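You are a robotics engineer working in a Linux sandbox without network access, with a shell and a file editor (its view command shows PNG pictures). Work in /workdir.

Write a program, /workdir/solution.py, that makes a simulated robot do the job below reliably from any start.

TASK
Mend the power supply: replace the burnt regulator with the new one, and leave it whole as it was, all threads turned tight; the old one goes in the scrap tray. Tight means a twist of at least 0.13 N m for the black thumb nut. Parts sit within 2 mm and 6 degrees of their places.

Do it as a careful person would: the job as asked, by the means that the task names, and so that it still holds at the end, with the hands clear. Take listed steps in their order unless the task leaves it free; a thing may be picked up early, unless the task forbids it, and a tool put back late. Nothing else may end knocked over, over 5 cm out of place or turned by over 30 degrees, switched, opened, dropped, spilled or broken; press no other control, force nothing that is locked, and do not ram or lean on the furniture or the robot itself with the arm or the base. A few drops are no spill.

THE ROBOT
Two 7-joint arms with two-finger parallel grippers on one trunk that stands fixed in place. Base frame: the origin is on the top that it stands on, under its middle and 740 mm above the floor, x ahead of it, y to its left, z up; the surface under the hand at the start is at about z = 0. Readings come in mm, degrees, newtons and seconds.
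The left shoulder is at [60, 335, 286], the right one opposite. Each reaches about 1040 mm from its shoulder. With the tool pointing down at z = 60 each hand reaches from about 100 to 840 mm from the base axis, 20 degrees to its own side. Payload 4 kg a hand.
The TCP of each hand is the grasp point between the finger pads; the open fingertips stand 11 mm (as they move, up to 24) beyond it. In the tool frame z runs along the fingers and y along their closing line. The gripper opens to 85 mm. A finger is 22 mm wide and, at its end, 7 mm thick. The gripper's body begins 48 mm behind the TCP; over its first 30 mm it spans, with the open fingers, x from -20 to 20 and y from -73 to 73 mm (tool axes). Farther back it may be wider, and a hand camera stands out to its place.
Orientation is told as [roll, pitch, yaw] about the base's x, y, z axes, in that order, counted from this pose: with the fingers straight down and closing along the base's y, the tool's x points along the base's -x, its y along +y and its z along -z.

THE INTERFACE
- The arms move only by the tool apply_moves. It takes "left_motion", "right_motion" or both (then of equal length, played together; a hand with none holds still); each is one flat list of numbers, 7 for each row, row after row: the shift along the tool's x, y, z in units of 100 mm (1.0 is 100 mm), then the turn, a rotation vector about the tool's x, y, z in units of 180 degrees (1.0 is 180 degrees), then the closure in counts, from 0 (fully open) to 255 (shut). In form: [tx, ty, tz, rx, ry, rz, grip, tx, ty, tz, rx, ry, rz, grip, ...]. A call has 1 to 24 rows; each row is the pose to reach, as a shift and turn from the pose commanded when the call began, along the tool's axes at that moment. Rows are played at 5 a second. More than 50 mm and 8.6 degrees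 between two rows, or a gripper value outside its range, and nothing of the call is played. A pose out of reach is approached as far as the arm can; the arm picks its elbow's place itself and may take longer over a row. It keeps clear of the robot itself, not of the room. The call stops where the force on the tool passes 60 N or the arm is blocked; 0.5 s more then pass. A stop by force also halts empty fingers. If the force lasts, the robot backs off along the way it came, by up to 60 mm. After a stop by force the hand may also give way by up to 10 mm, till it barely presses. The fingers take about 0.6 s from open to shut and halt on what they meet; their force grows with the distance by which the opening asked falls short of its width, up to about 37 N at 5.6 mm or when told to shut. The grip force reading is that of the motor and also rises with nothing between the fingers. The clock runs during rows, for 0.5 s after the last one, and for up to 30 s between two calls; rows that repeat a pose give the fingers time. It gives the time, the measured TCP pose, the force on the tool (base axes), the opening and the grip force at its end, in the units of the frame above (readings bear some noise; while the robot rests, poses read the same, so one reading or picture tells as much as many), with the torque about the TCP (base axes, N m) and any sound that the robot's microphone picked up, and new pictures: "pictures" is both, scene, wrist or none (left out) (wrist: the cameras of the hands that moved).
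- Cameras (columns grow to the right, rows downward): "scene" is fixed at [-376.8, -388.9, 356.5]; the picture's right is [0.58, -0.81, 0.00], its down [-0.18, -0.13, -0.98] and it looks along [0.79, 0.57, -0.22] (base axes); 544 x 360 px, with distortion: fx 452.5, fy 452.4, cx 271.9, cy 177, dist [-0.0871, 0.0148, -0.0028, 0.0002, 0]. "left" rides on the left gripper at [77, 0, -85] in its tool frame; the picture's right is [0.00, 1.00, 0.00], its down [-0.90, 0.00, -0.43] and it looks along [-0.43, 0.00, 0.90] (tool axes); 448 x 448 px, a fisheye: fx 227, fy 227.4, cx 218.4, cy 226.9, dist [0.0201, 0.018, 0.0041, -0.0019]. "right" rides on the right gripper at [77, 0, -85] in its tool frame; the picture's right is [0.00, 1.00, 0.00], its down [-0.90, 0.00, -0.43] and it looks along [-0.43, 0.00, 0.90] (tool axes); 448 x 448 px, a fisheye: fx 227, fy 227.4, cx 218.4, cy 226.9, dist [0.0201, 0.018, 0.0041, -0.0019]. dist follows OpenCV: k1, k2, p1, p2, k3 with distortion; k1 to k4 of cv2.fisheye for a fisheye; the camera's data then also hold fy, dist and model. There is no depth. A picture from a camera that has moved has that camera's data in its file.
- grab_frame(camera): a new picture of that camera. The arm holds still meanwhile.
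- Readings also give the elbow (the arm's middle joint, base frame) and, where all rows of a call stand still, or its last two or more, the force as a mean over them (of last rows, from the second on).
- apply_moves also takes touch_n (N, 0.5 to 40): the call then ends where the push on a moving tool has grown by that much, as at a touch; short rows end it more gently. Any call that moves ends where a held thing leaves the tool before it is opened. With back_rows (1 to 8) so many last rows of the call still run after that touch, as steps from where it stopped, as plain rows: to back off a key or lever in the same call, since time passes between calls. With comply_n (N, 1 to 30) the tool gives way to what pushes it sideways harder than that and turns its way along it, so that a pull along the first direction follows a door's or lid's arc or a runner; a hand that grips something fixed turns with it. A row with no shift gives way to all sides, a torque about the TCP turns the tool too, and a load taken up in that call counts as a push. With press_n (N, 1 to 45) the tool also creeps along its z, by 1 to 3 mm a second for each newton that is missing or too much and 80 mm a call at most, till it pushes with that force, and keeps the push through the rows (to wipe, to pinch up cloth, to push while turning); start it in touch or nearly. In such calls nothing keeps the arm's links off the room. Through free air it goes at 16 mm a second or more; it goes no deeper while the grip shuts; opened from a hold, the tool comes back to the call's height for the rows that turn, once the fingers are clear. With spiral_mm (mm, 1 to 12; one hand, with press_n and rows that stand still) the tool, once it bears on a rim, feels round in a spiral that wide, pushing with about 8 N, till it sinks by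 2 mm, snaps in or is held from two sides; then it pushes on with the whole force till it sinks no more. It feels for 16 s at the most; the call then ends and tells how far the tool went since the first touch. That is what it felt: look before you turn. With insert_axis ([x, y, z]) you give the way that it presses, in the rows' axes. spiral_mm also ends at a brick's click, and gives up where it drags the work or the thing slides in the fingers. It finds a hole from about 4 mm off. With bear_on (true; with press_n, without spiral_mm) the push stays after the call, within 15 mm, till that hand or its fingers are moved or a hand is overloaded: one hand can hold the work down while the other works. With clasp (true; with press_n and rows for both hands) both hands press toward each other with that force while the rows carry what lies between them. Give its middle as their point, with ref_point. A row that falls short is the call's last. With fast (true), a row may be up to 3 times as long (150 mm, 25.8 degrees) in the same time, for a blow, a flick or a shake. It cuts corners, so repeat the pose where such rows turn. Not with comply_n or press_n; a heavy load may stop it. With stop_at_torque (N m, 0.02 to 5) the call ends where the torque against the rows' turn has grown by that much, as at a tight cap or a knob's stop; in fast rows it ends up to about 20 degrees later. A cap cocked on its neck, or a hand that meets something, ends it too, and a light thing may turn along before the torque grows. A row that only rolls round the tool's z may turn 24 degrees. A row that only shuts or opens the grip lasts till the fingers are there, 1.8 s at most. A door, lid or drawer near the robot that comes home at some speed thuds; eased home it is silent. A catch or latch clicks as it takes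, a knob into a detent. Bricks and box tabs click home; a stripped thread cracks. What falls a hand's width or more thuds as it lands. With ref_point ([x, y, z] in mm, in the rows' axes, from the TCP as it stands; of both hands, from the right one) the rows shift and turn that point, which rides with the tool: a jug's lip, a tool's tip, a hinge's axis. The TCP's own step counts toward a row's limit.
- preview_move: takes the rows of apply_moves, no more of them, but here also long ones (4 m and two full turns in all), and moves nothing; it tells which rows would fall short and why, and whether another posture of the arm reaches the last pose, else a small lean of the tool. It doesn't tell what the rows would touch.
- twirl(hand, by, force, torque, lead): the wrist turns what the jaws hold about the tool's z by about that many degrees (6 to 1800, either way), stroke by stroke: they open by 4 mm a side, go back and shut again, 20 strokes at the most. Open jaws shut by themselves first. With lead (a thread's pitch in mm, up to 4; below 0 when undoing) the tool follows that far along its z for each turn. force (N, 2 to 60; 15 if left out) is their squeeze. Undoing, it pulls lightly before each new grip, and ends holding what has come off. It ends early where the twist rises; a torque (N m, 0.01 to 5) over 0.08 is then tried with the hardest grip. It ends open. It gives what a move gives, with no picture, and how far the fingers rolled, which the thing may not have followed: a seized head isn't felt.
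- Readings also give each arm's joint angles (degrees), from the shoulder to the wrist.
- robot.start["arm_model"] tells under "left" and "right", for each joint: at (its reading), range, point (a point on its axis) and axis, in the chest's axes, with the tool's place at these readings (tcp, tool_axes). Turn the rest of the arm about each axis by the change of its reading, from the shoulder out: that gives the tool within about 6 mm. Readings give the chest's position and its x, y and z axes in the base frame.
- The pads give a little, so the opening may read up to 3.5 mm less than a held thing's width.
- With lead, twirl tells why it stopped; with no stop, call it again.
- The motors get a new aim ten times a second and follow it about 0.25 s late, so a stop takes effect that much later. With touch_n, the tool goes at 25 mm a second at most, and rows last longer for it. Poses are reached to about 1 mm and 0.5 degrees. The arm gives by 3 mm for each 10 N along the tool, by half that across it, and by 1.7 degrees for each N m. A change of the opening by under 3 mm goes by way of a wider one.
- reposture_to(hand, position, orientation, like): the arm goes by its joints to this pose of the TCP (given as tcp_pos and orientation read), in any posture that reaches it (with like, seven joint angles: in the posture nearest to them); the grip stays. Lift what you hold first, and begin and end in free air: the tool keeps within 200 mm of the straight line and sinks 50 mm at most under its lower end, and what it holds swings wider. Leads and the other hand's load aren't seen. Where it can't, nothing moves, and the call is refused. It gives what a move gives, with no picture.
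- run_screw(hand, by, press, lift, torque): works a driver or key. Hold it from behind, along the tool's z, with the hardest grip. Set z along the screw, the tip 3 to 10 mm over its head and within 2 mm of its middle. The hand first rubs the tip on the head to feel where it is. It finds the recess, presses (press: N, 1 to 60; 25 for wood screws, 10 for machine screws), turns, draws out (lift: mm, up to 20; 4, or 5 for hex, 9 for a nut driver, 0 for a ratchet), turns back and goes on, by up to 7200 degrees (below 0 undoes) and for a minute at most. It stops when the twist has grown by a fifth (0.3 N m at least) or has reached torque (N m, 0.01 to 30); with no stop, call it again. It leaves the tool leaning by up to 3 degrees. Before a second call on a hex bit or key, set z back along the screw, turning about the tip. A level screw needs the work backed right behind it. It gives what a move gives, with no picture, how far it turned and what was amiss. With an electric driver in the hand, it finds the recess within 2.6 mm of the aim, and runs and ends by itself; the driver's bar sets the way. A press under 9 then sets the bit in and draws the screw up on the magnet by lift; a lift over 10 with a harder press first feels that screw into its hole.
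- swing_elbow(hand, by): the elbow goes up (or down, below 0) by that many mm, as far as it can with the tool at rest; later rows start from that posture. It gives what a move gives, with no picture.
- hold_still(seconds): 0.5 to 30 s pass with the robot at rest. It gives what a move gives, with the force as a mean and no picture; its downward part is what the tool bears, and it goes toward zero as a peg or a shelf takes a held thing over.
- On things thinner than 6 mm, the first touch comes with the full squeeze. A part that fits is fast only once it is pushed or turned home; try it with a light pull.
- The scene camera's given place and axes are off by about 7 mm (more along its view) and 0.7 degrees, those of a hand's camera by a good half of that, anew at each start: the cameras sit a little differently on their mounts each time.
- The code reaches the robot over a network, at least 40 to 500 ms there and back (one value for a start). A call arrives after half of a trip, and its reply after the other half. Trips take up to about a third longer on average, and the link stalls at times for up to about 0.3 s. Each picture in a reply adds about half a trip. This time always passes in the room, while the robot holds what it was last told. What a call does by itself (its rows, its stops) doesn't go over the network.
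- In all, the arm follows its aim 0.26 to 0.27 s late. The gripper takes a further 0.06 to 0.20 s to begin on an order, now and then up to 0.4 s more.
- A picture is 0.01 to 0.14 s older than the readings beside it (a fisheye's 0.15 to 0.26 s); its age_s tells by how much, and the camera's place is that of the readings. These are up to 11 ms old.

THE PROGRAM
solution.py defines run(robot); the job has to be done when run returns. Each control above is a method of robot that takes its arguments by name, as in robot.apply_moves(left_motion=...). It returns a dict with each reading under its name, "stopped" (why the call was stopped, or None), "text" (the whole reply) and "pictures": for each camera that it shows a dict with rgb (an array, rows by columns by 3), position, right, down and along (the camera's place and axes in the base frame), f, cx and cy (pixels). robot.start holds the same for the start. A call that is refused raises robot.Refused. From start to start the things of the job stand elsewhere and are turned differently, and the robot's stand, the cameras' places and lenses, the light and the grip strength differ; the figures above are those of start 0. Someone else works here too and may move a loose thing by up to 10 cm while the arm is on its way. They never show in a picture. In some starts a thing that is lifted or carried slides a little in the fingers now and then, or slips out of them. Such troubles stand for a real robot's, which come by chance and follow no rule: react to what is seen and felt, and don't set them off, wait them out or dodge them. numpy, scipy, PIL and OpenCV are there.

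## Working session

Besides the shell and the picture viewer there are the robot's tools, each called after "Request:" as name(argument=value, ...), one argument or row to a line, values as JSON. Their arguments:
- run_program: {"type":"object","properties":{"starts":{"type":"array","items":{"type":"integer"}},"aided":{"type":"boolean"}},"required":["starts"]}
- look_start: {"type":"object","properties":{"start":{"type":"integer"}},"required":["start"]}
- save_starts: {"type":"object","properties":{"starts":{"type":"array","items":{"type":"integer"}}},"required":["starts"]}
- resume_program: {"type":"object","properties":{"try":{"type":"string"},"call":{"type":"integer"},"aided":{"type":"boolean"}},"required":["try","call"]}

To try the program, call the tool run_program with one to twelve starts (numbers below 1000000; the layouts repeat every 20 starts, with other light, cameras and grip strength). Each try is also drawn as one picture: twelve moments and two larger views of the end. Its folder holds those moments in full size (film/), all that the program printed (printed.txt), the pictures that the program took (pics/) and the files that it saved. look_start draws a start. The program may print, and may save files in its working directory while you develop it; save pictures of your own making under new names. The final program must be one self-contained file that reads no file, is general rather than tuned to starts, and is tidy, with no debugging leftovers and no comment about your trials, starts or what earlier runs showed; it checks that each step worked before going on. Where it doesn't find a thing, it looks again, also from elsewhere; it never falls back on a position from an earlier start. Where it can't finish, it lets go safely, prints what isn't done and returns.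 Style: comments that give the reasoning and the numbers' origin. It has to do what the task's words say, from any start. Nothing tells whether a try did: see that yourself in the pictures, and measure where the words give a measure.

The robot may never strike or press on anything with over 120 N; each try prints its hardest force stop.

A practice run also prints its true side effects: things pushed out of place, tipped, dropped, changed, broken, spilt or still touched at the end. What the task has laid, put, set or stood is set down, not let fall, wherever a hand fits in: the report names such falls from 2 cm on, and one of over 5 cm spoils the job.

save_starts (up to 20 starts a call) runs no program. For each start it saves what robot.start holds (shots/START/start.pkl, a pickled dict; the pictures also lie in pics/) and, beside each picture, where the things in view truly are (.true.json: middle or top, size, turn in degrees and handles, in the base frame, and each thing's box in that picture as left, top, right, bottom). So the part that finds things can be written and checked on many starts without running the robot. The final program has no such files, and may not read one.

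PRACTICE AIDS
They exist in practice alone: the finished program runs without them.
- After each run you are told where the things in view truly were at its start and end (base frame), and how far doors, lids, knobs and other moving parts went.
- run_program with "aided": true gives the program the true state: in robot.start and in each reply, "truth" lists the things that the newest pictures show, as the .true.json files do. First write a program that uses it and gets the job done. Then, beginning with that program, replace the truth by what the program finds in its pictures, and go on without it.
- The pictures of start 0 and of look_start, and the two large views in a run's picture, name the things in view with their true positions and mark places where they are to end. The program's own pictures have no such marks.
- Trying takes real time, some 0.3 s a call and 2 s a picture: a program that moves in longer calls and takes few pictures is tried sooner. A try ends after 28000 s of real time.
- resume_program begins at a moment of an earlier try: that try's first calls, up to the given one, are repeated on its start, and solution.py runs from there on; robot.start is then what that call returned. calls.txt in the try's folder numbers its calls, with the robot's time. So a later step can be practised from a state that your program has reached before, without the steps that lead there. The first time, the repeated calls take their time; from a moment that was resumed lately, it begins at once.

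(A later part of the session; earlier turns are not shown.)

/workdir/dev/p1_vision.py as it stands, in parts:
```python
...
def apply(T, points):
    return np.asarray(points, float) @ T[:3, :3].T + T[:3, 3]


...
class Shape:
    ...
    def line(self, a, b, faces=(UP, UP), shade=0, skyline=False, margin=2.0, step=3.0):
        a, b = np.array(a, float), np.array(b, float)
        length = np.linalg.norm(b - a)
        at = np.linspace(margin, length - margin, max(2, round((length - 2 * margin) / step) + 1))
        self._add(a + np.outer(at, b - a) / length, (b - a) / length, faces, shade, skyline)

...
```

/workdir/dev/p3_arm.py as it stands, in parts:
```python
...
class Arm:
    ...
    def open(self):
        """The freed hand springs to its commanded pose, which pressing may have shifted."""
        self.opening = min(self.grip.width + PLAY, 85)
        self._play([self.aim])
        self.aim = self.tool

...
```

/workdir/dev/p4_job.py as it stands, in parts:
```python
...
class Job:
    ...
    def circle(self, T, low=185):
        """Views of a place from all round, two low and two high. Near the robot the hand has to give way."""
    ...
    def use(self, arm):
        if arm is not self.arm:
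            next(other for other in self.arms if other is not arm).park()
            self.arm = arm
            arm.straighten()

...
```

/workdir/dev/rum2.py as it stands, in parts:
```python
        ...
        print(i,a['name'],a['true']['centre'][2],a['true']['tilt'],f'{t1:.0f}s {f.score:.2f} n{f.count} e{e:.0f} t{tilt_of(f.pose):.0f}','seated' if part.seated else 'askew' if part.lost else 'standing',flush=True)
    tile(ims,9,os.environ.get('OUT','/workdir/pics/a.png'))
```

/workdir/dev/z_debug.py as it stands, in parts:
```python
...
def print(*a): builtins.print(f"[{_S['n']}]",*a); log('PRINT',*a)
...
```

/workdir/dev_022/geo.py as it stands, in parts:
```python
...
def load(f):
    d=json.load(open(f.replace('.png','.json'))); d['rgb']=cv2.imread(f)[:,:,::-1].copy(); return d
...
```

```bash
cd /workdir/dev; cat p1_vision.py
```

```text
# --------------------------------------------------------------------------
# Poses: 4x4 matrices, mm and degrees
# --------------------------------------------------------------------------

TOOL_DOWN = np.diag([-1.0, 1.0, -1.0])  # tool axes at roll = pitch = yaw = 0


def pose(xyz=(0, 0, 0), yaw=0.0):
    """An upright frame at xyz, turned by yaw about the vertical."""
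    c, s = np.cos(np.radians(yaw)), np.sin(np.radians(yaw))
    return np.array([[c, -s, 0, xyz[0]], [s, c, 0, xyz[1]], [0, 0, 1, xyz[2]], [0, 0, 0, 1.0]])


def twist(v):
    """The pose for a shift v[:3] and a rotation vector v[3:]."""
    T = np.eye(4)
    T[:3, :3] = cv2.Rodrigues(np.radians(np.asarray(v[3:], float)))[0]
    T[:3, 3] = v[:3]
    return T


def untwist(T):
    return np.r_[T[:3, 3], Rotation.from_matrix(T[:3, :3]).as_rotvec(degrees=True)]


def inv(T):
    out = np.eye(4)
    out[:3, :3] = T[:3, :3].T
    out[:3, 3] = -T[:3, :3].T @ T[:3, 3]
    return out


def apply(T, points):
    return np.asarray(points, float) @ T[:3, :3].T + T[:3, 3]


def pitched(angle):
    return twist((0, 0, 0, 0, angle, 0))


def raised(T, dz):
    return pose((0, 0, dz)) @ T


def yaw_of(T):
    """Heading of a part or of the tool, taken from its y axis (both have it level)."""
    return float(np.degrees(np.arctan2(-T[0, 1], T[1, 1])))


def tilt_of(T):
    return float(np.degrees(np.arccos(np.clip(T[2, 2], -1, 1))))


def wrap(angle):
    return (angle + 180.0) % 360.0 - 180.0


def upright(T, z=0.0):
    """A thing at T, stood level at height z."""
    return pose((T[0, 3], T[1, 3], z), yaw_of(T))


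def apart(A, B):
    """The level distance between two poses."""
    return float(np.linalg.norm(A[:2, 3] - B[:2, 3]))


def tool_pose(xyz, yaw):
    """The tool pointing straight down."""
    T = pose(xyz, yaw)
    T[:3, :3] = T[:3, :3] @ TOOL_DOWN
    return T


def tip_reach(gap):
    """How far the fingertips stand beyond the TCP (measured by touching the table)."""
    return float(np.interp(gap, [0, 11, 25, 38.5, 52, 65, 85], [23.9, 24.3, 23.9, 22.7, 20.5, 17.7, 10.9]))


# --------------------------------------------------------------------------
# Shapes: what a camera can see of a thing
# --------------------------------------------------------------------------

UP, DOWN, OUT = (0.0, 0.0, 1.0), (0.0, 0.0, -1.0), None  # OUT stands for a side face's own normal
TOP, SIDE, BOTTOM = (UP, OUT), (OUT, OUT), (OUT, DOWN)  # the faces that meet at a level edge


class Shape:
    """Points along a thing's edges, and solid blocks that hide what lies behind them.

    Each point has the edge's direction, the normals of the faces to its left and right, and a
    shade: +1 if the left is the brighter side, -1 if the darker, 0 if that depends on the
    background. An edge shows if either face looks at the camera. A rounded or all-black one shows
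    only as a skyline, when just one does; its shade is then that of the thing itself.
    """

    def __init__(self):
        self.table = np.zeros((0, 14))
        self.blocks = np.zeros((0, 2, 3))

    def _add(self, points, along, faces, shade, skyline):
        columns = [np.broadcast_to(column, points.shape) for column in (points, along, *faces)]
        self.table = np.vstack([self.table, np.hstack(columns + [np.tile((shade, skyline), (len(points), 1))])])

    def line(self, a, b, faces=(UP, UP), shade=0, skyline=False, margin=2.0, step=3.0):
        a, b = np.array(a, float), np.array(b, float)
        length = np.linalg.norm(b - a)
        at = np.linspace(margin, length - margin, max(2, round((length - 2 * margin) / step) + 1))
        self._add(a + np.outer(at, b - a) / length, (b - a) / length, faces, shade, skyline)

    def rectangle(self, half_x, half_y, z, faces, **more):
        """Four level edges of a box, counter-clockwise."""
        corners = [(half_x, -half_y, z), (half_x, half_y, z), (-half_x, half_y, z), (-half_x, -half_y, z)]
        for i, out in enumerate([(1, 0, 0), (0, 1, 0), (-1, 0, 0), (0, -1, 0)]):
            self.line(corners[i], corners[(i + 1) % 4], [face or out for face in faces], **more)

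    def uprights(self, half_x, half_y, z0, z1, **more):
        """The four upright edges of a box, as skylines."""
        for x in (-1, 1):
            for y in (-1, 1):
                corner = (x * half_x, y * half_y)
                self.line((*corner, z0), (*corner, z1), [(x, 0, 0), (0, y, 0)], skyline=True, **more)

    def circle(self, x, y, z, radius, faces=(UP, UP), shade=0, skyline=False):
        """A level circle, counter-clockwise."""
        at = np.linspace(0, 2 * np.pi, max(8, round(np.pi * radius)), endpoint=False)
        out = np.stack([np.cos(at), np.sin(at), 0 * at], 1)
        self._add((x, y, z) + radius * out, np.cross(UP, out), [face or out for face in faces], shade, skyline)

    def flank(self, radius, z0, z1):
        """The two straight skylines of a cylinder, from whichever side it is seen."""
        outs = [pose(yaw=yaw)[:3, 0] for yaw in range(0, 361, 15)]
        for a, b in zip(outs, outs[1:]):
            self.line(radius * b + (0, 0, z0), radius * b + (0, 0, z1), (a, b), skyline=True)

    def block(self, half_x, half_y, z0, z1, x=0.0, y=0.0):
        self.blocks = np.vstack([self.blocks, [[[x - half_x, y - half_y, z0], [x + half_x, y + half_y, z1]]]])

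    def holds(self, points):
        """Whether any of the points is in a block, or within a millimetre of one."""
        return any(np.all((points > low - 1) & (points < high + 1), -1).any() for low, high in self.blocks)

    def join(self, other, offset):
        self.table = np.vstack([self.table, other.table + np.r_[offset, np.zeros(11)]])
        self.blocks = np.vstack([self.blocks, other.blocks + offset])


def facing(table, eye):
    """Which of a shape's edge points are turned to an eye (or to each of several), and their shades."""
    to_eye = eye[..., None, :] - table[:, :3]
    to_eye /= np.linalg.norm(to_eye, axis=-1, keepdims=True)
    along, left, right = (np.einsum("...ij,ij->...i", to_eye, table[:, i:i + 3]) for i in (3, 6, 9))
    left, right, skyline = left > 0.12, right > 0.12, table[:, 13] > 0  # under 7 degrees, a face is too thin
    shown = np.where(skyline, left ^ right, left | right) & (np.abs(along) < 0.88)  # seen end on, an edge is a dot
    return shown, np.where(skyline & right, -1, 1) * table[:, 12]


def hand_shape(gap):
    """The gripper as blocks in the tool frame: pads, the links behind them, and the body."""
    shape, tip = Shape(), tip_reach(gap)
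    for side in (-1, 1):
        shape.block(12.5, 8, tip - 45, tip + 1, y=side * (gap / 2 + 7))
        shape.block(14, 25, tip - 70, tip - 40, y=side * (gap / 2 + 24))
        shape.block(21, 25, -100, tip - 50, y=side * (gap / 2 + 22))
    shape.block(22, 50, -100, tip - 60 - 0.3 * (85 - gap))
    return shape


# --------------------------------------------------------------------------
# Pictures and fitting shapes to them
# --------------------------------------------------------------------------

class View:
    """One picture of a hand's fisheye camera.

    mount is the camera's calibrated correction of its given place, shared by all its pictures.
    hiders maps the hand and the things on the table to (shape, pose): they can hide an edge.
    mat is the colour of the bench mat to this camera, against which all tints are judged.
    """

    def __init__(self, picture, mount, hiders, mat=None):
        self.rgb = picture["rgb"].astype(np.float32)
        self.given = np.eye(4)
        axes = np.array([picture["right"], picture["down"], picture["along"]], float).T
        self.given[:3, :3] = Rotation.from_matrix(axes).as_matrix()
        self.given[:3, 3] = picture["position"]
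        self.focal = np.array([picture["f"], picture["fy"]], float)
        self.centre = np.array([picture["cx"], picture["cy"]], float)
        self.dist = np.array(picture["dist"], float)
        self.mount, self.hiders = mount, hiders
        self.mat = self._commonest_green() if mat is None else mat

    def _commonest_green(self):
        rgb = self.rgb.reshape(-1, 3)
        return np.median(rgb[(rgb[:, 1] > 1.15 * rgb[:, 0]) & (rgb[:, 1] > rgb[:, 2]) & (rgb[:, 1] > 50)], axis=0)

    def camera(self):
        return self.given @ twist(self.mount)

    def pixels(self, points):
        """Pixels of points in the camera's frame (OpenCV's fisheye model)."""
        r = np.hypot(points[..., 0], points[..., 1]) + 1e-9
        angle = np.minimum(np.arctan2(r, points[..., 2]), 1.5)
        k, a2 = self.dist, angle * angle
        bent = angle * (1 + a2 * (k[0] + a2 * (k[1] + a2 * (k[2] + a2 * k[3]))))
        return points[..., :2] * (bent / r)[..., None] * self.focal + self.centre

    def project(self, points):
        return self.pixels(apply(inv(self.camera()), points))

    def sees(self, points, but=None, also=()):
        """Which base-frame points lie in the lens's round image and behind no hider (but one)."""
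        px = self.project(points)
        seen = np.all((px > 6) & (px < np.array(self.rgb.shape[1::-1]) - 7), -1)
        seen &= np.linalg.norm(px - self.centre, axis=-1) < 1.08 * self.focal[0]
        eye = self.camera()[:3, 3]
        for shape, T in [hider for key, hider in self.hiders.items() if key is not but] + list(also):
            start = apply(inv(T), eye)
            ray = (apply(inv(T), points[seen]) - start + 1e-9).T.copy()
            hidden = np.zeros(ray.shape[1], bool)
            for low, high in shape.blocks:
                a, b = (low - start)[:, None] / ray, (high - start)[:, None] / ray
                enter, leave = np.minimum(a, b).max(0), np.maximum(a, b).min(0)
                hidden |= (enter < leave) & (leave > 0) & (enter < 0.99)
            seen[seen] = ~hidden
        return seen

    def colours(self, px):
        flat = np.float32(px).reshape(-1, 1, 2)
        rgb = [cv2.remap(self.rgb, some, None, cv2.INTER_CUBIC, borderMode=cv2.BORDER_REPLICATE)
               for some in np.array_split(flat, len(flat) // 30000 + 1)]  # remap's own limit
        return np.concatenate(rgb).reshape(px.shape[:-1] + (3,))

    def has_tint(self, points, tint):
        """Which points show a tint. Log ratios to the mat cancel the camera's gain and cast.

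        Grey things have about 0.4 more red against green than the mat, and the tray has 2 more.
        Shadow dims the mat by up to 0.9. The blue cover counts as dark, like its slots and handle.
        """
        ratio = np.log((np.maximum(self.colours(self.project(points)), 0) + 6) / (self.mat + 6))
        light = ratio[..., 1]
        red, blue = ratio[..., 0] - light, ratio[..., 2] - light
        mat = (np.hypot(red, blue) < 0.19) & (light > -1.0)
        return {
            "mat": mat,
            "solid": ~mat,
            "green": red < 0.15,
            "red": red > 0.95,
            "pale": (red > 0.19) & (red < 0.8) & (light > -0.55),
            "dark": ~mat & (red < 0.95) & ((light < -0.55) | (blue > red + 0.15)),
        }[tint]

    def edge_distances(self, things):
        """For each of eight directions, how far each pixel is from a colour step that way
        (of a tenth or more) that none of the known things accounts for."""
        smooth = cv2.GaussianBlur(np.log(self.rgb + 25), None, 0.7)
        dx, dy = (np.int16(500 * cv2.Sobel(smooth, -1, *order)) for order in ((1, 0), (0, 1)))
        edge = cv2.Canny(dx, dy, 100, 200, L2gradient=True)
        doubled = np.angle(((dx + 1j * dy) ** 2).sum(2), deg=True)  # so that opposite steps count as alike
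        for thing in things:
            table = self.visible_edges(thing, thing.pose)
            dashes = self.project(apply(thing.pose, table[:, None, :3] + table[:, None, 3:6] * [[-2], [2]]))
            cv2.polylines(edge, np.int32(np.round(dashes)), False, 0, thickness=2)
        return np.stack([ndimage.distance_transform_edt((edge == 0) | (np.abs(wrap(doubled - way)) > 45))
                         for way in range(0, 360, 45)])

    def visible_edges(self, thing, T):
        shown, shade = facing(thing.shape.table, apply(inv(T), self.camera()[:3, 3]))
        table = np.c_[thing.shape.table[:, :6], shade][shown]
        return table[self.sees(apply(T, table[:, :3]), but=thing, also=[(thing.shape, T)])]


class Edges:
    """For each visible edge point of a thing, the picture's colour steps within reach px of it."""

    KEEP = 4  # candidates for each point

    def __init__(self, view, thing, T, reach):
        table = view.visible_edges(thing, T)
        self.view, self.points = view, table[:, :3]
        self.px = view.project(apply(T, self.points))
        along = view.project(apply(T, self.points + 0.2 * table[:, 3:6])) - self.px
        along /= np.linalg.norm(along, axis=1, keepdims=True) + 1e-9
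        self.normal = np.stack([along[:, 1], -along[:, 0]], 1)  # to the edge's left
        # The shapes are true to about 0.6 mm, which close by is more than the picture's 0.9 px.
        distance = np.linalg.norm(T[:3, 3] + (0, 0, thing.size[2] / 2) - view.camera()[:3, 3])
        self.slack = max(0.9, 0.6 * view.focal[0] / distance)
        self.offset = self.strength = np.zeros((0, self.KEEP))
        if not len(table):
            return
        at = np.arange(-reach - 1.5, reach + 1.6, 0.5)
        across = self.px[:, None] + at[None, :, None] * self.normal[:, None]
        profile = sum(view.colours(across + k * along[:, None]) for k in (-1, 0, 1)) / 3
        step = profile[:, 2:] - profile[:, :-2]
        size = np.linalg.norm(step, axis=2)
        size[step.sum(2) * table[:, 6:] < 0] = 0
        left, mid, right = size[:, :-2], size[:, 1:-1], size[:, 2:]
        # Steps are weighed against the brightness around them, so that shadow does not hide them.
        contrast = mid / (profile[:, 2:-2].mean(2) + 25)
        contrast[(mid < left) | (mid <= right) | (contrast < 0.05)] = 0
        exact = at[2:-2] + 0.25 * (left - right) / np.minimum(left - 2 * mid + right, -1e-6)
        best = np.argsort(-contrast, axis=1)[:, :self.KEEP]
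        self.offset = np.take_along_axis(exact, best, 1)
        self.strength = np.minimum(np.take_along_axis(contrast, best, 1) / 0.25, 1)

    def place(self, T, camera):
        """Where the points fall along their normals if the thing is at T."""
        return ((self.view.pixels(apply(inv(camera) @ T, self.points)) - self.px) * self.normal).sum(1)

    def match(self, placed, scale):
        """Each point's miss against its likeliest candidate, and a robust weight for it."""
        miss = self.offset - placed[:, None]
        weight = self.strength / (1 + (miss / scale) ** 2) ** 2
        best = weight.argmax(1)[:, None]
        return np.take_along_axis(miss, best, 1)[:, 0], np.take_along_axis(weight, best, 1)[:, 0]


# A fitted pose; the share of the visible edge points that lie on a clear colour step; their number;
# and their mean weight, which tells near misses from hits.
Fit = namedtuple("Fit", "pose score count closeness")

FLAT = (30, 30, 0, 0, 0, 30)  # a thing that stands on a known level: x, y and yaw are free
ROUGH = (30, 30, 6, 1, 1, 30)  # the same, to a camera whose place is not calibrated yet
SLID = (0, 0, 6, 0, 0, 0)
FREE = (3, 3, 3, 10, 10, 10)
MOUNT_SPREAD = (4, 4, 4, 0.5, 0.5, 0.5)  # a little over the stated error of a hand camera's place


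def fit(views, thing, T, spread=FLAT, reaches=(5, 2.5), calibrate=False):
    """Move a thing's shape from the pose T until its edges lie on the pictures' colour steps.

    spread tells how far the thing may plausibly be from T, along and about its own axes (0 holds
    that axis). With calibrate, the camera's mount is fitted too, and changed in place.
    """
    mount = views[0].mount
    spread = np.r_[spread, MOUNT_SPREAD if calibrate else np.zeros(6)]
    free = np.flatnonzero(spread)
    x = np.r_[np.zeros(6), mount]

    def placed(x):
        at, on_hand = T @ twist(x[:6]), twist(x[6:])
        return [e.place(at, e.view.given @ on_hand) for e in edges]

    for reach in reaches:
        edges = [Edges(view, thing, T @ twist(x[:6]), reach) for view in views]
        now = placed(x)
        nudged = [np.concatenate(placed(x + 0.01 * np.eye(12)[i])) for i in free]
        slopes = (np.stack(nudged, 1) - np.concatenate(now)[:, None]) / 0.01
        for scale in np.geomspace(0.8 * reach, 0.2 * reach + 0.2, 6):
            miss, weight = map(np.concatenate, zip(*[e.match(p, scale) for e, p in zip(edges, now)]))
            normal = slopes.T @ (slopes * weight[:, None]) + np.diag(spread[free] ** -2.0)
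            x[free] += np.linalg.solve(normal, slopes.T @ (weight * miss) - x[free] / spread[free] ** 2)
            now = placed(x)
        mount[:] = x[6:]
    weight = np.concatenate([e.match(p, e.slack)[1] for e, p in zip(edges, now)])
    enough = max(len(weight), 30)
    return Fit(T @ twist(x[:6]), (weight > 0.3).sum() / enough, len(weight), weight.sum() / enough)


def best_fit(view, thing, T, spread, drops=(0,)):
    """Fit from several starts, because rows of fins and slots also match when shifted.
    Of fits that are about as good, the one nearest to T wins."""
    shifts = [(0, 0)] + [(-4, 0), (4, 0)] * (spread[0] > 1) + [(0, -4), (0, 4)] * (spread[1] > 1)
    starts = [T @ pose((*shift, -drop)) for drop in drops for shift in shifts]
    best = max((fit([view], thing, start, spread) for start in starts),
               key=lambda found: found.score - 0.01 * np.linalg.norm(untwist(inv(T) @ found.pose)))
    return fit([view], thing, best.pose, spread, reaches=(2.5,))
```

```bash
cd /workdir; ls runs | tail -15; cat dev/lg.sh; cat dev/ed.py; cat dev/elb.py
```

```text
025_start102
025_start108
025_start112
026_start120
026_start121
026_start122
026_start123
026_start124
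026_start125
026_start126
026_start127
026_start128
026_start129
026_start130
026_start131
#!/bin/bash
# lg.sh run from to
awk -v a=${2:-0} -v b=${3:-99999} '{n=substr($1,2)+0; if(n>=a&&n<=b)print}' /workdir/runs/$1/log.txt | sed -E 's/stopped in row/row/; s/\((right|left) hand\): //; s/the force on the tool changed.*/touch/; s/the torque grew.*/torque/; s/ \(1 is at the shoulder\)//; s/; another posture.*/ AP/; s/hand would fall short: row [0-9, ]*//' | cut -c1-200
def edit(name,pairs):
    p=open(name).read()
    for a,b in pairs:
        if isinstance(a,tuple):
            i=p.index(a[0]); j=p.index(a[1],i+1) if a[1] else len(p); p=p[:i]+b+p[j:]
        else:
            assert p.count(a)>=1,a; p=p.replace(a,b)
    open(name,'w').write(p)
import numpy as np,glob,sys
from scipy.spatial.transform import Rotation as R
for f in sorted(glob.glob(f'/workdir/runs/{sys.argv[1]}/elbow.txt')):
    rows=[l.split() for l in open(f)]; a=np.array([r[3:] for r in rows],float); n=[int(r[0]) for r in rows]; sg=np.array([1 if r[2]=='l' else -1 for r in rows])
    z=R.from_euler('xyz',a[:,3:6],degrees=True).apply([0,0,-1]); W=a[:,:3]-310*z; S=np.c_[60+0*sg,335*sg]; o=W[:,:2]-S; e=a[:,6:8]-S
    side=(o[:,0]*e[:,1]-o[:,1]*e[:,0])/np.linalg.norm(o,axis=1); lean=np.degrees(np.arccos(np.clip(-z[:,2],-1,1)))
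    i=np.abs(side).argmax(); j=a[:,8].argmin(); k=np.abs(a[:,7]).argmax(); m=a[:,6].argmin()
    print(f.split('/')[-2],'aside',np.percentile(np.abs(side),[50,90]).round(),side[i].round(),'n',n[i],'lean',lean[i].round(),'| min z',a[j,8],'n',n[j],'lean',lean[j].round(),'| y',a[k,7],n[k],lean[k].round(),'| min x',a[m,6],'| repost',sum(r[1]=='r' for r in rows))
```

```bash
cd /workdir; python3 - <<'E'
import pickle,glob
f=sorted(glob.glob('shots/*/start.pkl'))[0]
d=pickle.load(open(f,'rb'))
import pprint
pprint.pprint(d['arm_model'])
print([k for k in d])
E
```

```text
{'left': {'at': [4.57, 21.92, 43.72, 81.0, -15.04, 83.0, -141.11],
          'axis': [[0.0, 0.0, -1.0],
                   [0.0797, 0.9968, 0.0],
                   [0.3721, -0.0297, 0.9277],
                   [-0.5816, 0.7715, 0.258],
                   [0.7727, 0.623, -0.1213],
                   [-0.6276, 0.7785, 0.0005],
                   [0.0001, 0.0007, -1.0]],
          'point': [[60.0, 330.0, -128.3],
                    [60.4, 335.4, 0.0],
                    [139.2, 335.5, 195.2],
                    [221.2, 324.3, 388.7],
                    [386.0, 449.2, 361.8],
                    [467.9, 515.1, 348.9],
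                    [468.1, 515.1, 181.5]],
          'range': [[-175.0, 175.0],
                    [-126.0, 126.0],
                    [-175.0, 175.0],
                    [2.0, 145.0],
                    [-175.0, 175.0],
                    [-117.0, 117.0],
                    [-175.0, 175.0]],
          'slides': [False, False, False, False, False, False, False],
          'tcp': [468.1, 515.2, 39.4],
          'tool_axes': [[-1.0, 0.0002, -0.0001],
                        [0.0002, 1.0, 0.0007],
                        [0.0001, 0.0007, -1.0]]},
 'right': {'at': [41.86, 19.22, -2.97, 87.02, 1.02, 73.78, 135.04],
           'axis': [[0.0, 0.0, 1.0],
                    [-0.6674, 0.7447, 0.0],
                    [-0.2452, -0.2197, -0.9443],
                    [-0.7029, 0.7111, 0.017],
                    [-0.6795, -0.6784, 0.2792],
                    [-0.7065, 0.7077, 0.0],
                    [-0.0001, 0.0, 1.0]],
           'point': [[60.0, -330.0, -128.3],
                     [63.6, -334.0, 0.0],
                     [119.4, -292.5, 198.7],
                     [166.5, -241.8, 397.4],
                     [303.7, -95.8, 339.4],
                     [375.5, -23.8, 309.8],
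                     [375.4, -23.7, 142.3]],
           'range': [[-175.0, 175.0],
                     [-126.0, 126.0],
                     [-175.0, 175.0],
                     [2.0, 145.0],
                     [-175.0, 175.0],
                     [-117.0, 117.0],
                     [-175.0, 175.0]],
           'slides': [False, False, False, False, False, False, False],
           'tcp': [375.4, -23.7, 0.3],
           'tool_axes': [[-1.0, 0.0001, -0.0001],
                         [0.0001, 1.0, 0.0],
                         [0.0001, 0.0, -1.0]]}}
['stopped', 'text', 't', 'left_tcp_pos', 'left_orientation', 'left_ft_force', 'left_torque', 'left_finger_gap', 'left_finger_force', 'left_joint angles', 'left_elbow', 'right_tcp_pos', 'right_orientation', 'right_ft_force', 'right_torque', 'right_finger_gap', 'right_finger_force', 'right_joint angles', 'right_elbow', 'chest position', 'chest axes', 'pictures', 'arm_model']
```

```bash
cd /workdir/dev; grep -h preview ../runs/026_*/log.txt | sed -E 's/^\[[0-9 ]*\] *//; s/[0-9]+/N/g; s/(N, )+N/N/g' | sort | uniq -c | sort -rn | head -20; echo; ./lg.sh 026_start128 | grep -nE "DROPPED|hunt|note|grip|hold|PRINT|REPOSTURE|free_spot" | sed -n 12,50p
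```

```text
     13 preview left hand would fall short: row N (row N: joint N at its end (N is at the shoulder); short by N.N mm and N.N degrees; no clear posture reaches the last pose from her
     13 preview left hand would fall short: row N (row N: joint N at its end (N is at the shoulder); short by N.N mm and N.N degrees; no clear posture reaches the last pose from 
      2 preview right hand would fall short: row N (row N: joint N at its end (N is at the shoulder); short by N.N mm and N.N degrees; another posture of the arm reaches the last pos
      2 preview right hand would fall short: row N (row N: joint N at its end (N is at the shoulder); short by N.N mm and N.N degrees; another posture of the arm reaches the la
      2 preview left hand would fall short: row N (row N: joint N at its end (N is at the shoulder); short by N.N mm and N.N degrees; another posture of the arm reaches the las
      1 preview right hand would fall short: row N (row N: the arm would meet the other arm; short by N.N mm and N.N degrees; another posture of the arm reaches the last pose)
      1 preview right hand would fall short: row N (row N: the arm would meet the other arm; short by N.N mm and N.N degrees; another posture of the arm reaches the last pos

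78:[256 446]  hold heat sink left 394.7 137.0 86.0 85.2 179.8 turn -64 held [-0.1  0.  24. ] gap 50.0 F [0.7, 0.7, 0.2]
79:[258 449]  free_spot 456.0 380.0 0.0 180.0 0.0
84:[269 467]  grip burnt regulator left w36 plain True rest 0 tool 395.2 137.1 77.7 85.1 180.0 z-of-x 0.00 z-of-y 0.00
87:[280 483]  hold burnt regulator left 394.5 136.6 77.2 85.2 179.8 turn -64 held [-0.2  0.  29.2] gap 36.0 F [1.5, -0.4, -0.5]
93:[293 503]  grip new regulator left w36 plain True rest 0 tool 384.6 -16.7 29.7 103.7 180.0 z-of-x 0.00 z-of-y 0.00
96:[303 518]  hold new regulator left 383.1 -17.1 30.2 103.7 179.9 turn -29 held [ 0.1  0.  30.2] gap 36.0 F [-0.7, -0.2, 0.1]
105:[323 541]  grip heat sink left w50 plain True rest 0 tool 454.3 379.5 23.8 -179.9 180.0 z-of-x 0.00 z-of-y 0.00
108:[334 559]  hold heat sink left 455.2 379.2 24.2 -179.8 179.9 turn -6 held [-0.4  0.  24.2] gap 50.2 F [-0.2, 0.4, 0.2]
109:[339 568] DROPPED heat sink rows 24 413.7 173.4 135.0 101.0 0.0
110:[339 568] PRINT Trying again: the heat sink slipped out.
111:[359 588]  hunt heat sink 4 0.65 n376 [466.6 243.2  25. ] t90 TRUE [467.0, 243.0, 25.0] t90 y-21.0
113:[380 643]  hunt heat sink 4 0.61 n218 [466.5 241.8  27.5] t87 TRUE [467.0, 243.0, 25.0] t90 y-21.0
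115:[380 643]  note heat sink askew 471.6 254.8 26.7 158.3 87.0
116:[381 643]  grip heat sink left w78 plain False rest 0 tool 472.3 256.7 47.7 68.8 153.0 z-of-x -0.45 z-of-y 0.00
117:[389 692]  hold heat sink left 473.2 255.9 47.7 68.8 153.1 turn -100 held [10.9 -0.  18. ] gap 77.9 F [-0.2, -0.8, 0.1]
118:[391 695]  free_spot 252.0 272.0 0.0 150.0 0.0
121:[396 708] PRINT Trying again: something is in the way.
123:[398 711]  free_spot 252.0 272.0 0.0 150.0 0.0
126:[403 721] PRINT Trying again: something is in the way.
128:[405 724]  free_spot 252.0 272.0 0.0 150.0 0.0
131:[410 734] PRINT Trying again: something is in the way.
133:[412 737]  free_spot 252.0 272.0 0.0 150.0 0.0
136:[417 747] PRINT Trying again: something is in the way.
138:[419 750]  free_spot 252.0 272.0 0.0 150.0 0.0
141:[424 760] PRINT Trying again: something is in the way.
143:[426 762]  free_spot 252.0 272.0 0.0 150.0 0.0
146:[431 772] PRINT Trying again: something is in the way.
148:[433 775]  free_spot 252.0 272.0 0.0 150.0 0.0
151:[438 785] PRINT Trying again: something is in the way.
153:[440 788]  free_spot 252.0 272.0 0.0 150.0 0.0
156:[445 798] PRINT Trying again: something is in the way.
158:[447 801]  free_spot 252.0 272.0 0.0 150.0 0.0
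161:[452 811] PRINT Trying again: something is in the way.
163:[454 814]  free_spot 252.0 272.0 0.0 150.0 0.0
166:[459 824] PRINT Trying again: something is in the way.
168:[461 827]  free_spot 252.0 272.0 0.0 150.0 0.0
171:[466 837] PRINT Trying again: something is in the way.
173:[468 840]  free_spot 252.0 272.0 0.0 150.0 0.0
176:[473 850] PRINT Trying again: something is in the way.
```

```bash
cd /workdir/dev; ./lg.sh 026_start122 | grep -E "DROPPED|hunt|note|grip|hold|PRINT|REPOSTURE|free_spot" | sed -n 14,70p
```

```text
[290 505]  grip burnt regulator right w36 plain True rest 0 tool 331.4 227.3 77.7 -46.8 180.0 z-of-x 0.00 z-of-y 0.00
[302 523]  hold burnt regulator right 331.0 227.7 77.5 -47.0 179.9 turn 69 held [-0.2  0.  29.5] gap 36.1 F [0.9, 0.4, -0.1]
[315 542]  grip new regulator right w36 plain True rest 0 tool 280.6 -35.2 29.7 167.9 180.0 z-of-x 0.00 z-of-y 0.00
[326 558]  hold new regulator right 281.4 -34.3 30.5 168.3 180.0 turn -65 held [-0.7  0.  30.5] gap 36.0 F [-0.5, -0.4, 0.2]
[348 584]  grip heat sink right w50 plain True rest 0 tool 359.6 55.7 23.8 150.0 180.0 z-of-x 0.00 z-of-y 0.00
[360 605]  hold heat sink right 359.7 55.1 23.6 149.8 179.7 turn -83 held [-0.3  0.  23.6] gap 49.7 F [1.3, -0.6, 0.1]
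[382 632]  grip fan right w50 plain True rest 0 tool 455.7 152.2 23.8 120.2 180.0 z-of-x 0.00 z-of-y 0.00
[394 652]  hold fan right 455.7 152.5 23.4 120.1 179.9 turn -111 held [ 0.5  0.  23.4] gap 50.2 F [-0.1, 0.3, -0.7]
[399 663] DROPPED fan rows 36 347.1 219.3 135.6 110.1 0.0
[399 663] PRINT Trying again: the fan slipped out.
[420 686]  hunt fan 4 0.87 n527 [337.8 212.9  93.6] t9 TRUE [338.0, 213.0, 94.0] t9 y-77.0
[420 686]  note fan askew 338.6 213.7 86.2 101.8 9.1
[421 686]  grip fan right w50 plain True rest 0 tool 335.9 211.2 109.7 -78.2 170.9 z-of-x 0.08 z-of-y 0.14
[428 727]  hold fan right 335.2 210.7 110.0 -77.9 171.0 turn 39 held [ 0.3  0.  24.2] gap 50.0 F [0.2, -0.2, 0.5]
[430 729]  free_spot 456.0 152.0 0.0 -60.0 0.0
[442 750]  grip fan right w50 plain True rest 0 tool 456.4 151.9 23.8 120.2 180.0 z-of-x 0.00 z-of-y 0.00
[454 766]  hold fan right 456.5 151.1 25.1 120.1 180.0 turn -111 held [-0.1  0.  25.1] gap 49.9 F [0.0, 0.1, -0.5]
[478 794]  grip cover right w12 plain True rest 0 tool 228.2 67.5 81.8 -59.7 180.0 z-of-x 0.00 z-of-y 0.00
[482 799] PRINT Trying again: the cover was not where it was last seen.
[483 799]  grip cover right w12 plain True rest 0 tool 163.0 31.8 81.8 -60.0 180.0 z-of-x 0.00 z-of-y 0.00
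[495 814]  hold cover right 162.9 32.7 81.1 -59.6 179.9 turn 46 held [-0.8 -0.  81.1] gap 12.0 F [0.4, 0.1, 0.2]
[502 823] DROPPED cover rows 28 280.5 179.3 135.0 133.2 0.0
[502 823] PRINT Trying again: the cover slipped out.
[522 843]  hunt cover 4 0.93 n477 [169.1  94.2  41.3] t130 TRUE [169.0, 93.0, 41.0] t131 y-51.0
[543 897]  hunt cover 4 0.84 n854 [168.8  93.2  40.8] t131 TRUE [169.0, 93.0, 41.0] t131 y-51.0
[543 897]  note cover askew 147.4 76.2 64.2 128.6 130.6
[544 897]  grip cover right w12 plain False rest 90 tool 203.2 120.7 37.7 38.6 139.4 z-of-x 0.65 z-of-y 0.00
[548 935] PRINT Trying again: something is in the way.
[570 962]  hunt cover 4 0.84 n855 [168.8  93.3  40.9] t131 TRUE [169.0, 93.0, 41.0] t131 y-51.0
[570 962]  note cover askew 147.4 76.3 64.3 128.6 130.5
[571 962]  grip cover right w12 plain False rest 90 tool 207.8 124.4 44.6 38.5 139.5 z-of-x 0.65 z-of-y -0.00
[576 1002] PRINT Trying again: something is in the way.
[598 1030]  hunt cover 4 0.87 n856 [168.8  93.3  40.8] t131 TRUE [169.0, 93.0, 41.0] t131 y-51.0
[598 1030]  note cover askew 147.4 76.2 64.2 128.5 130.5
[598 1030] PRINT Trying again: every grip on the cover has been tried.
[619 1084]  hunt cover 4 0.85 n866 [168.8  93.2  41.1] t130 TRUE [169.0, 93.0, 41.0] t131 y-51.0
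[619 1084]  note cover askew 147.4 76.2 64.5 128.5 130.5
[620 1084]  grip cover right w12 plain False rest 90 tool 203.2 120.7 38.0 38.5 139.5 z-of-x 0.65 z-of-y -0.00
[626 1125] PRINT Trying again: something is in the way.
[648 1152]  hunt cover 4 0.85 n854 [168.9  93.2  41. ] t131 TRUE [169.0, 93.0, 41.0] t131 y-51.0
[648 1152]  note cover askew 147.4 76.3 64.4 128.6 130.5
[649 1152]  grip cover right w12 plain False rest 90 tool 208.0 124.3 44.7 38.5 139.5 z-of-x 0.65 z-of-y -0.00
[654 1192] PRINT Trying again: something is in the way.
[676 1218]  hunt cover 4 0.86 n855 [168.7  93.4  41. ] t131 TRUE [169.0, 93.0, 41.0] t131 y-51.0
[676 1218]  note cover askew 147.3 76.2 64.4 -51.5 130.5
[676 1218] PRINT Trying again: every grip on the cover has been tried.
[697 1273]  hunt cover 4 0.85 n853 [168.8  93.3  40.8] t131 TRUE [169.0, 93.0, 41.0] t131 y-51.0
[697 1273]  note cover askew 147.4 76.3 64.3 128.6 130.7
[698 1273]  grip cover right w12 plain False rest 90 tool 203.2 120.7 37.6 38.5 139.3 z-of-x 0.65 z-of-y -0.00
[703 1313] PRINT Trying again: something is in the way.
[725 1340]  hunt cover 4 0.87 n855 [168.7  93.3  40.7] t130 TRUE [169.0, 93.0, 41.0] t131 y-51.0
[725 1340]  note cover askew 147.3 76.2 64.0 -51.6 130.4
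[726 1340]  grip cover right w12 plain False rest 90 tool 207.7 124.4 44.5 38.6 139.6 z-of-x 0.65 z-of-y 0.00
[730 1378] PRINT Trying again: something is in the way.
[752 1406]  hunt cover 4 0.86 n856 [168.7  93.2  40.9] t130 TRUE [169.0, 93.0, 41.0] t131 y-51.0
[752 1406]  note cover askew 147.4 76.1 64.2 128.5 130.4
[752 1406] PRINT Trying again: every grip on the cover has been tried.
```

```bash
cd /workdir/dev; python3 elb.py '026_*'; python3 - <<'E'
import numpy as np,glob
from scipy.spatial.transform import Rotation as R
for f in sorted(glob.glob('/workdir/runs/026_*/elbow.txt')):
    rows=[l.split() for l in open(f)]; a=np.array([r[3:] for r in rows],float); n=np.array([int(r[0]) for r in rows])
    z=R.from_euler('xyz',a[:,3:6],degrees=True).apply([0,0,-1]); lean=np.degrees(np.arccos(np.clip(-z[:,2],-1,1)))
    first=np.argmax(lean>15) if (lean>15).any() else len(a)
    b=a[:first]; k=np.abs(b[:,7]).argmax()
    print(f.split('/')[-2],'before any lean',first,len(a),'max elbow y',b[k,7],'n',n[k],'tcp',b[k,:3],'max tcp y',np.abs(b[:,1]).max(),'min x',b[:,6].min(), 'min z',b[:,8].min())
E
```

```text
026_start120 aside [ 99. 207.] -230.0 n 130 lean 0.0 | min z 449.0 n 945 lean 60.0 | y 335.2 2 0.0 | min x -98.4 | repost 0
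026_start121 aside [106. 177.] -193.0 n 124 lean 0.0 | min z 432.6 n 371 lean 25.0 | y -337.4 293 0.0 | min x 11.7 | repost 0
026_start122 aside [101. 140.] 204.0 n 756 lean 0.0 | min z 420.7 n 548 lean 41.0 | y 346.8 2 0.0 | min x -99.9 | repost 0
026_start123 aside [111. 195.] -263.0 n 133 lean 0.0 | min z 459.7 n 280 lean 0.0 | y -506.9 525 60.0 | min x -37.1 | repost 0
026_start124 aside [ 83. 172.] -199.0 n 132 lean 0.0 | min z 454.2 n 71 lean 0.0 | y 345.9 2 0.0 | min x 2.4 | repost 0
026_start125 aside [102. 250.] -276.0 n 121 lean 0.0 | min z 462.8 n 122 lean 0.0 | y 572.1 49 0.0 | min x 23.5 | repost 0
026_start126 aside [ 93. 230.] 289.0 n 875 lean 0.0 | min z 404.7 n 272 lean 0.0 | y 459.3 860 0.0 | min x -78.5 | repost 2
026_start127 aside [179. 250.] -280.0 n 270 lean 0.0 | min z 417.5 n 487 lean 0.0 | y 535.0 435 0.0 | min x -34.7 | repost 0
026_start128 aside [141. 253.] -283.0 n 125 lean 0.0 | min z 438.3 n 125 lean 0.0 | y 624.9 487 60.0 | min x 2.2 | repost 0
026_start129 aside [148. 226.] -285.0 n 299 lean 0.0 | min z 447.8 n 564 lean 30.0 | y 683.8 614 54.0 | min x -29.9 | repost 1
026_start130 aside [177. 238.] -294.0 n 362 lean 0.0 | min z 459.2 n 540 lean 0.0 | y -386.3 339 0.0 | min x -90.1 | repost 0
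026_start131 aside [104. 250.] 306.0 n 553 lean 0.0 | min z 445.9 n 533 lean 0.0 | y 656.5 657 0.0 | min x 5.0 | repost 0
026_start120 before any lean 506 753 max elbow y 335.2 n 2 tcp [301.2 558.5 340.6] max tcp y 558.5 min x -10.2 min z 455.9
026_start121 before any lean 273 525 max elbow y -337.4 n 293 tcp [ 434.4 -160.2  160. ] max tcp y 560.8 min x 11.7 min z 460.2
026_start122 before any lean 387 539 max elbow y 346.8 n 2 tcp [300.5 560.5 340.9] max tcp y 560.5 min x 65.9 min z 467.7
026_start123 before any lean 362 543 max elbow y -358.3 n 304 tcp [ 381.6 -160.5  164.6] max tcp y 559.9 min x -37.1 min z 459.7
026_start124 before any lean 462 462 max elbow y 345.9 n 2 tcp [300.6 558.9 340.3] max tcp y 558.9 min x 2.4 min z 454.2
026_start125 before any lean 500 500 max elbow y 572.1 n 49 tcp [438.3 292.5 131.4] max tcp y 558.8 min x 23.5 min z 462.8
026_start126 before any lean 354 619 max elbow y -394.5 n 292 tcp [ 436.9 -311.1  164.5] max tcp y 558.4 min x -43.3 min z 404.7
026_start127 before any lean 501 501 max elbow y 535.0 n 435 tcp [299.4 558.3 341.8] max tcp y 559.2 min x -34.7 min z 417.5
026_start128 before any lean 276 347 max elbow y 490.5 n 96 tcp [399.1 188.2 136.1] max tcp y 558.9 min x 2.2 min z 438.3
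026_start129 before any lean 392 403 max elbow y -372.7 n 391 tcp [ 302.4 -561.8  339.5] max tcp y 561.9 min x -29.9 min z 481.5
026_start130 before any lean 545 545 max elbow y -386.3 n 339 tcp [ 278.  -249.5  164.2] max tcp y 559.5 min x -90.1 min z 459.2
026_start131 before any lean 347 565 max elbow y 523.9 n 75 tcp [297.  254.7 135.4] max tcp y 559.5 min x 5.1 min z 455.0
```

```bash
cd /workdir/dev; awk '$1>=640 && $1<=662' ../runs/026_start131/elbow.txt | cut -c1-140; ./lg.sh 026_start131 600 680 | grep -E "DROPPED|hunt|note|grip|hold|PRINT|REPOSTURE|free_spot|STEP"; cat > elb2.py <<'E'
import numpy as np,glob,sys
import matplotlib; matplotlib.use('Agg'); import matplotlib.pyplot as plt
from scipy.spatial.transform import Rotation as R
fig,ax=plt.subplots(2,2,figsize=(13,10))
for f in sorted(glob.glob(f'/workdir/runs/{sys.argv[1]}/elbow.txt')):
    rows=[l.split() for l in open(f)]; a=np.array([r[3:] for r in rows],float); sg=np.array([1 if r[2]=='l' else -1 for r in rows])
    z=R.from_euler('xyz',a[:,3:6],degrees=True).apply([0,0,-1]); W=a[:,:3]-310*z; S=np.c_[60+0*sg,335*sg]; o=W[:,:2]-S; e=a[:,6:8]-S
    side=(o[:,0]*e[:,1]-o[:,1]*e[:,0])/np.linalg.norm(o,axis=1); lean=np.degrees(np.arccos(np.clip(-z[:,2],-1,1)))
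    turn=(a[:,5]-np.degrees(np.arctan2(o[:,1],o[:,0])))%360-180
    for i,s in enumerate((1,-1)):
        m=(lean<10)&(sg==s); ax[0,i].plot(turn[m],side[m],'.',ms=3); ax[1,i].plot(a[m,1],a[m,7],'.',ms=3)
for x in ax.ravel(): x.grid()
plt.tight_layout(); plt.savefig('/workdir/pics/a.png',dpi=70)
E
python3 elb2.py '026_*'
```

```text
640 a l 398.6 241.1 137.3 16.8 -26.2 -121.0 209.5 486.7 649.0 -44.2 31.6 -43.8 123.2 -16.8 34.9 -44.2
641 a l 398.9 241.3 136.8 16.8 -26.2 -121.0 206.6 485.0 645.9 -44.1 31.7 -43.7 123.1 -16.8 34.9 -44.2
642 a l 398.9 241.3 136.9 16.8 -26.2 -121.0 206.6 485.0 645.9 -44.1 31.6 -43.7 123.1 -16.8 34.9 -44.2
643 a l 399.4 242.4 135.5 16.8 -26.2 -121.0 212.6 489.7 643.4 -44.2 31.9 -43.6 123.0 -16.6 34.9 -44.0
644 a l 399.4 242.4 135.5 16.8 -26.2 -121.0 212.6 489.7 643.4 -44.2 31.9 -43.6 123.0 -16.6 34.9 -44.0
645 a l 399.4 242.4 136.0 16.8 -26.2 -121.0 211.5 485.0 644.4 -44.2 31.8 -43.6 123.1 -16.7 34.9 -44.0
646 a l 399.0 242.1 167.7 16.8 -26.2 -121.0 185.2 473.1 663.9 -46.9 27.7 -46.5 120.9 -17.1 40.8 -45.9
649 a l 199.3 144.1 149.9 0.1 59.8 -104.9 123.5 39.9 581.3 79.3 45.4 -2.4 106.0 21.6 86.9 -170.2
650 a l 199.3 144.1 150.1 0.1 59.7 -104.9 121.5 37.3 580.1 79.2 45.4 -2.4 106.0 21.6 86.9 -170.2
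652 a l 197.9 141.7 26.4 0.1 59.9 -104.9 40.3 -45.8 474.8 94.1 63.1 19.3 103.7 8.1 69.9 -157.9
653 a l 197.8 141.7 21.6 0.1 59.9 -104.9 38.1 -47.5 469.8 94.1 63.8 19.3 103.5 8.0 69.5 -158.0
654 a l 197.3 142.6 21.5 0.1 59.9 -104.9 38.1 -47.5 469.8 94.1 63.7 19.3 103.7 7.9 69.4 -158.0
655 a l 198.0 141.7 159.6 0.1 59.9 -104.9 29.1 27.3 577.7 96.6 45.9 23.4 106.1 12.1 83.8 -153.9
657 a l 299.8 560.9 342.4 -0.3 0.1 -137.0 19.9 656.5 550.1 81.4 -52.0 59.1 98.2 45.6 108.5 -61.0
660 a r 338.2 143.7 340.4 -0.2 0.0 125.1 175.8 -127.1 634.5 61.9 33.8 5.1 53.5 -2.7 92.6 -112.6
661 a r 344.9 235.7 186.9 -0.1 -0.2 123.6 203.5 -39.8 552.6 65.2 50.2 5.5 50.6 -4.4 79.2 -117.3
662 a r 345.0 235.7 187.1 -0.1 -0.2 123.6 200.1 -38.1 556.7 65.2 50.1 5.5 50.6 -4.4 79.2 -117.3
[609 976]  hold second nut left 467.1 380.1 27.0 -149.5 179.8 turn 24 held [ 0.1  0.  27. ] gap 21.9 F [0.5, 0.1, -0.3]
[614 983] DROPPED second nut rows 20 394.0 214.6 135.1 157.5 0.0
[614 983] PRINT Trying again: the second nut slipped out.
[634 1002]  hunt second nut 4 0.79 n128 [402.1 234.  114.1] t87 TRUE [298.0, 255.0, 109.0] t0 y-100.0 | [403.0, 234.0, 114.0] t90 y-22.0
[634 1002]  note second nut askew 399.8 228.5 113.8 -112.7 87.3
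[635 1002]  grip second nut left w22 plain False rest 0 tool 399.0 241.7 136.2 -113.4 149.2 z-of-x -0.44 z-of-y 0.26
[645 1045]  hold second nut left 399.4 242.4 136.0 -113.4 149.2 turn 82 held [-0.7  0.  26.2] gap 21.4 F [0.4, 0.7, 1.6]
[647 1047]  free_spot 204.0 164.0 0.0 -90.0 0.0
[655 1064] PRINT Trying again: the second nut needs another look.Traceback (most recent call last):
  File "/workdir/dev/elb2.py", line 2, in <module>
    import matplotlib; matplotlib.use('Agg'); import matplotlib.pyplot as plt
    ^^^^^^^^^^^^^^^^^
ModuleNotFoundError: No module named 'matplotlib'
```

```bash
cd /workdir/dev; cat > elb2.py <<'E'
import numpy as np,glob,sys,cv2
from scipy.spatial.transform import Rotation as R
im=np.full((900,1200,3),255,np.uint8)
def plot(r,c,x,y,xr,yr,col):
    for u,v in zip(x,y): cv2.circle(im,(int(c*600+20+560*(u-xr[0])/(xr[1]-xr[0])),int(r*450+430-410*(v-yr[0])/(yr[1]-yr[0]))),1,col,-1)
def grid(r,c,xr,yr,dx,dy):
    for u in np.arange(xr[0],xr[1]+1,dx):
        X=int(c*600+20+560*(u-xr[0])/(xr[1]-xr[0])); cv2.line(im,(X,r*450+20),(X,r*450+430),(210,)*3); cv2.putText(im,str(u),(X-12,r*450+444),0,0.35,(0,0,0))
    for v in np.arange(yr[0],yr[1]+1,dy):
        Y=int(r*450+430-410*(v-yr[0])/(yr[1]-yr[0])); cv2.line(im,(c*600+20,Y),(c*600+580,Y),(210,)*3); cv2.putText(im,str(v),(c*600,Y),0,0.35,(0,0,0))
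for c in (0,1): grid(0,c,(-180,180),(-400,400),60,100); grid(1,c,(-600,600),(-700,700),200,100)
rng=np.random.default_rng(1)
for f in sorted(glob.glob(f'/workdir/runs/{sys.argv[1]}/elbow.txt')):
    rows=[l.split() for l in open(f)]; a=np.array([r[3:] for r in rows],float); sg=np.array([1 if r[2]=='l' else -1 for r in rows])
    z=R.from_euler('xyz',a[:,3:6],degrees=True).apply([0,0,-1]); W=a[:,:3]-310*z; S=np.c_[60+0*sg,335*sg]; o=W[:,:2]-S; e=a[:,6:8]-S
    side=(o[:,0]*e[:,1]-o[:,1]*e[:,0])/np.linalg.norm(o,axis=1); lean=np.degrees(np.arccos(np.clip(-z[:,2],-1,1)))
    turn=(a[:,5]-np.degrees(np.arctan2(o[:,1],o[:,0])))%360-180; col=tuple(map(int,rng.uniform(0,220,3)))
    for i,s in enumerate((1,-1)):
        m=(lean<10)&(sg==s); plot(0,i,turn[m],side[m],(-180,180),(-400,400),col); m=sg==s; plot(1,i,a[m,1],a[m,7],(-600,600),(-700,700),col)
cv2.imwrite('/workdir/pics/a.png',im)
E
python3 elb2.py '026_*'
```

```text
(no output)
```

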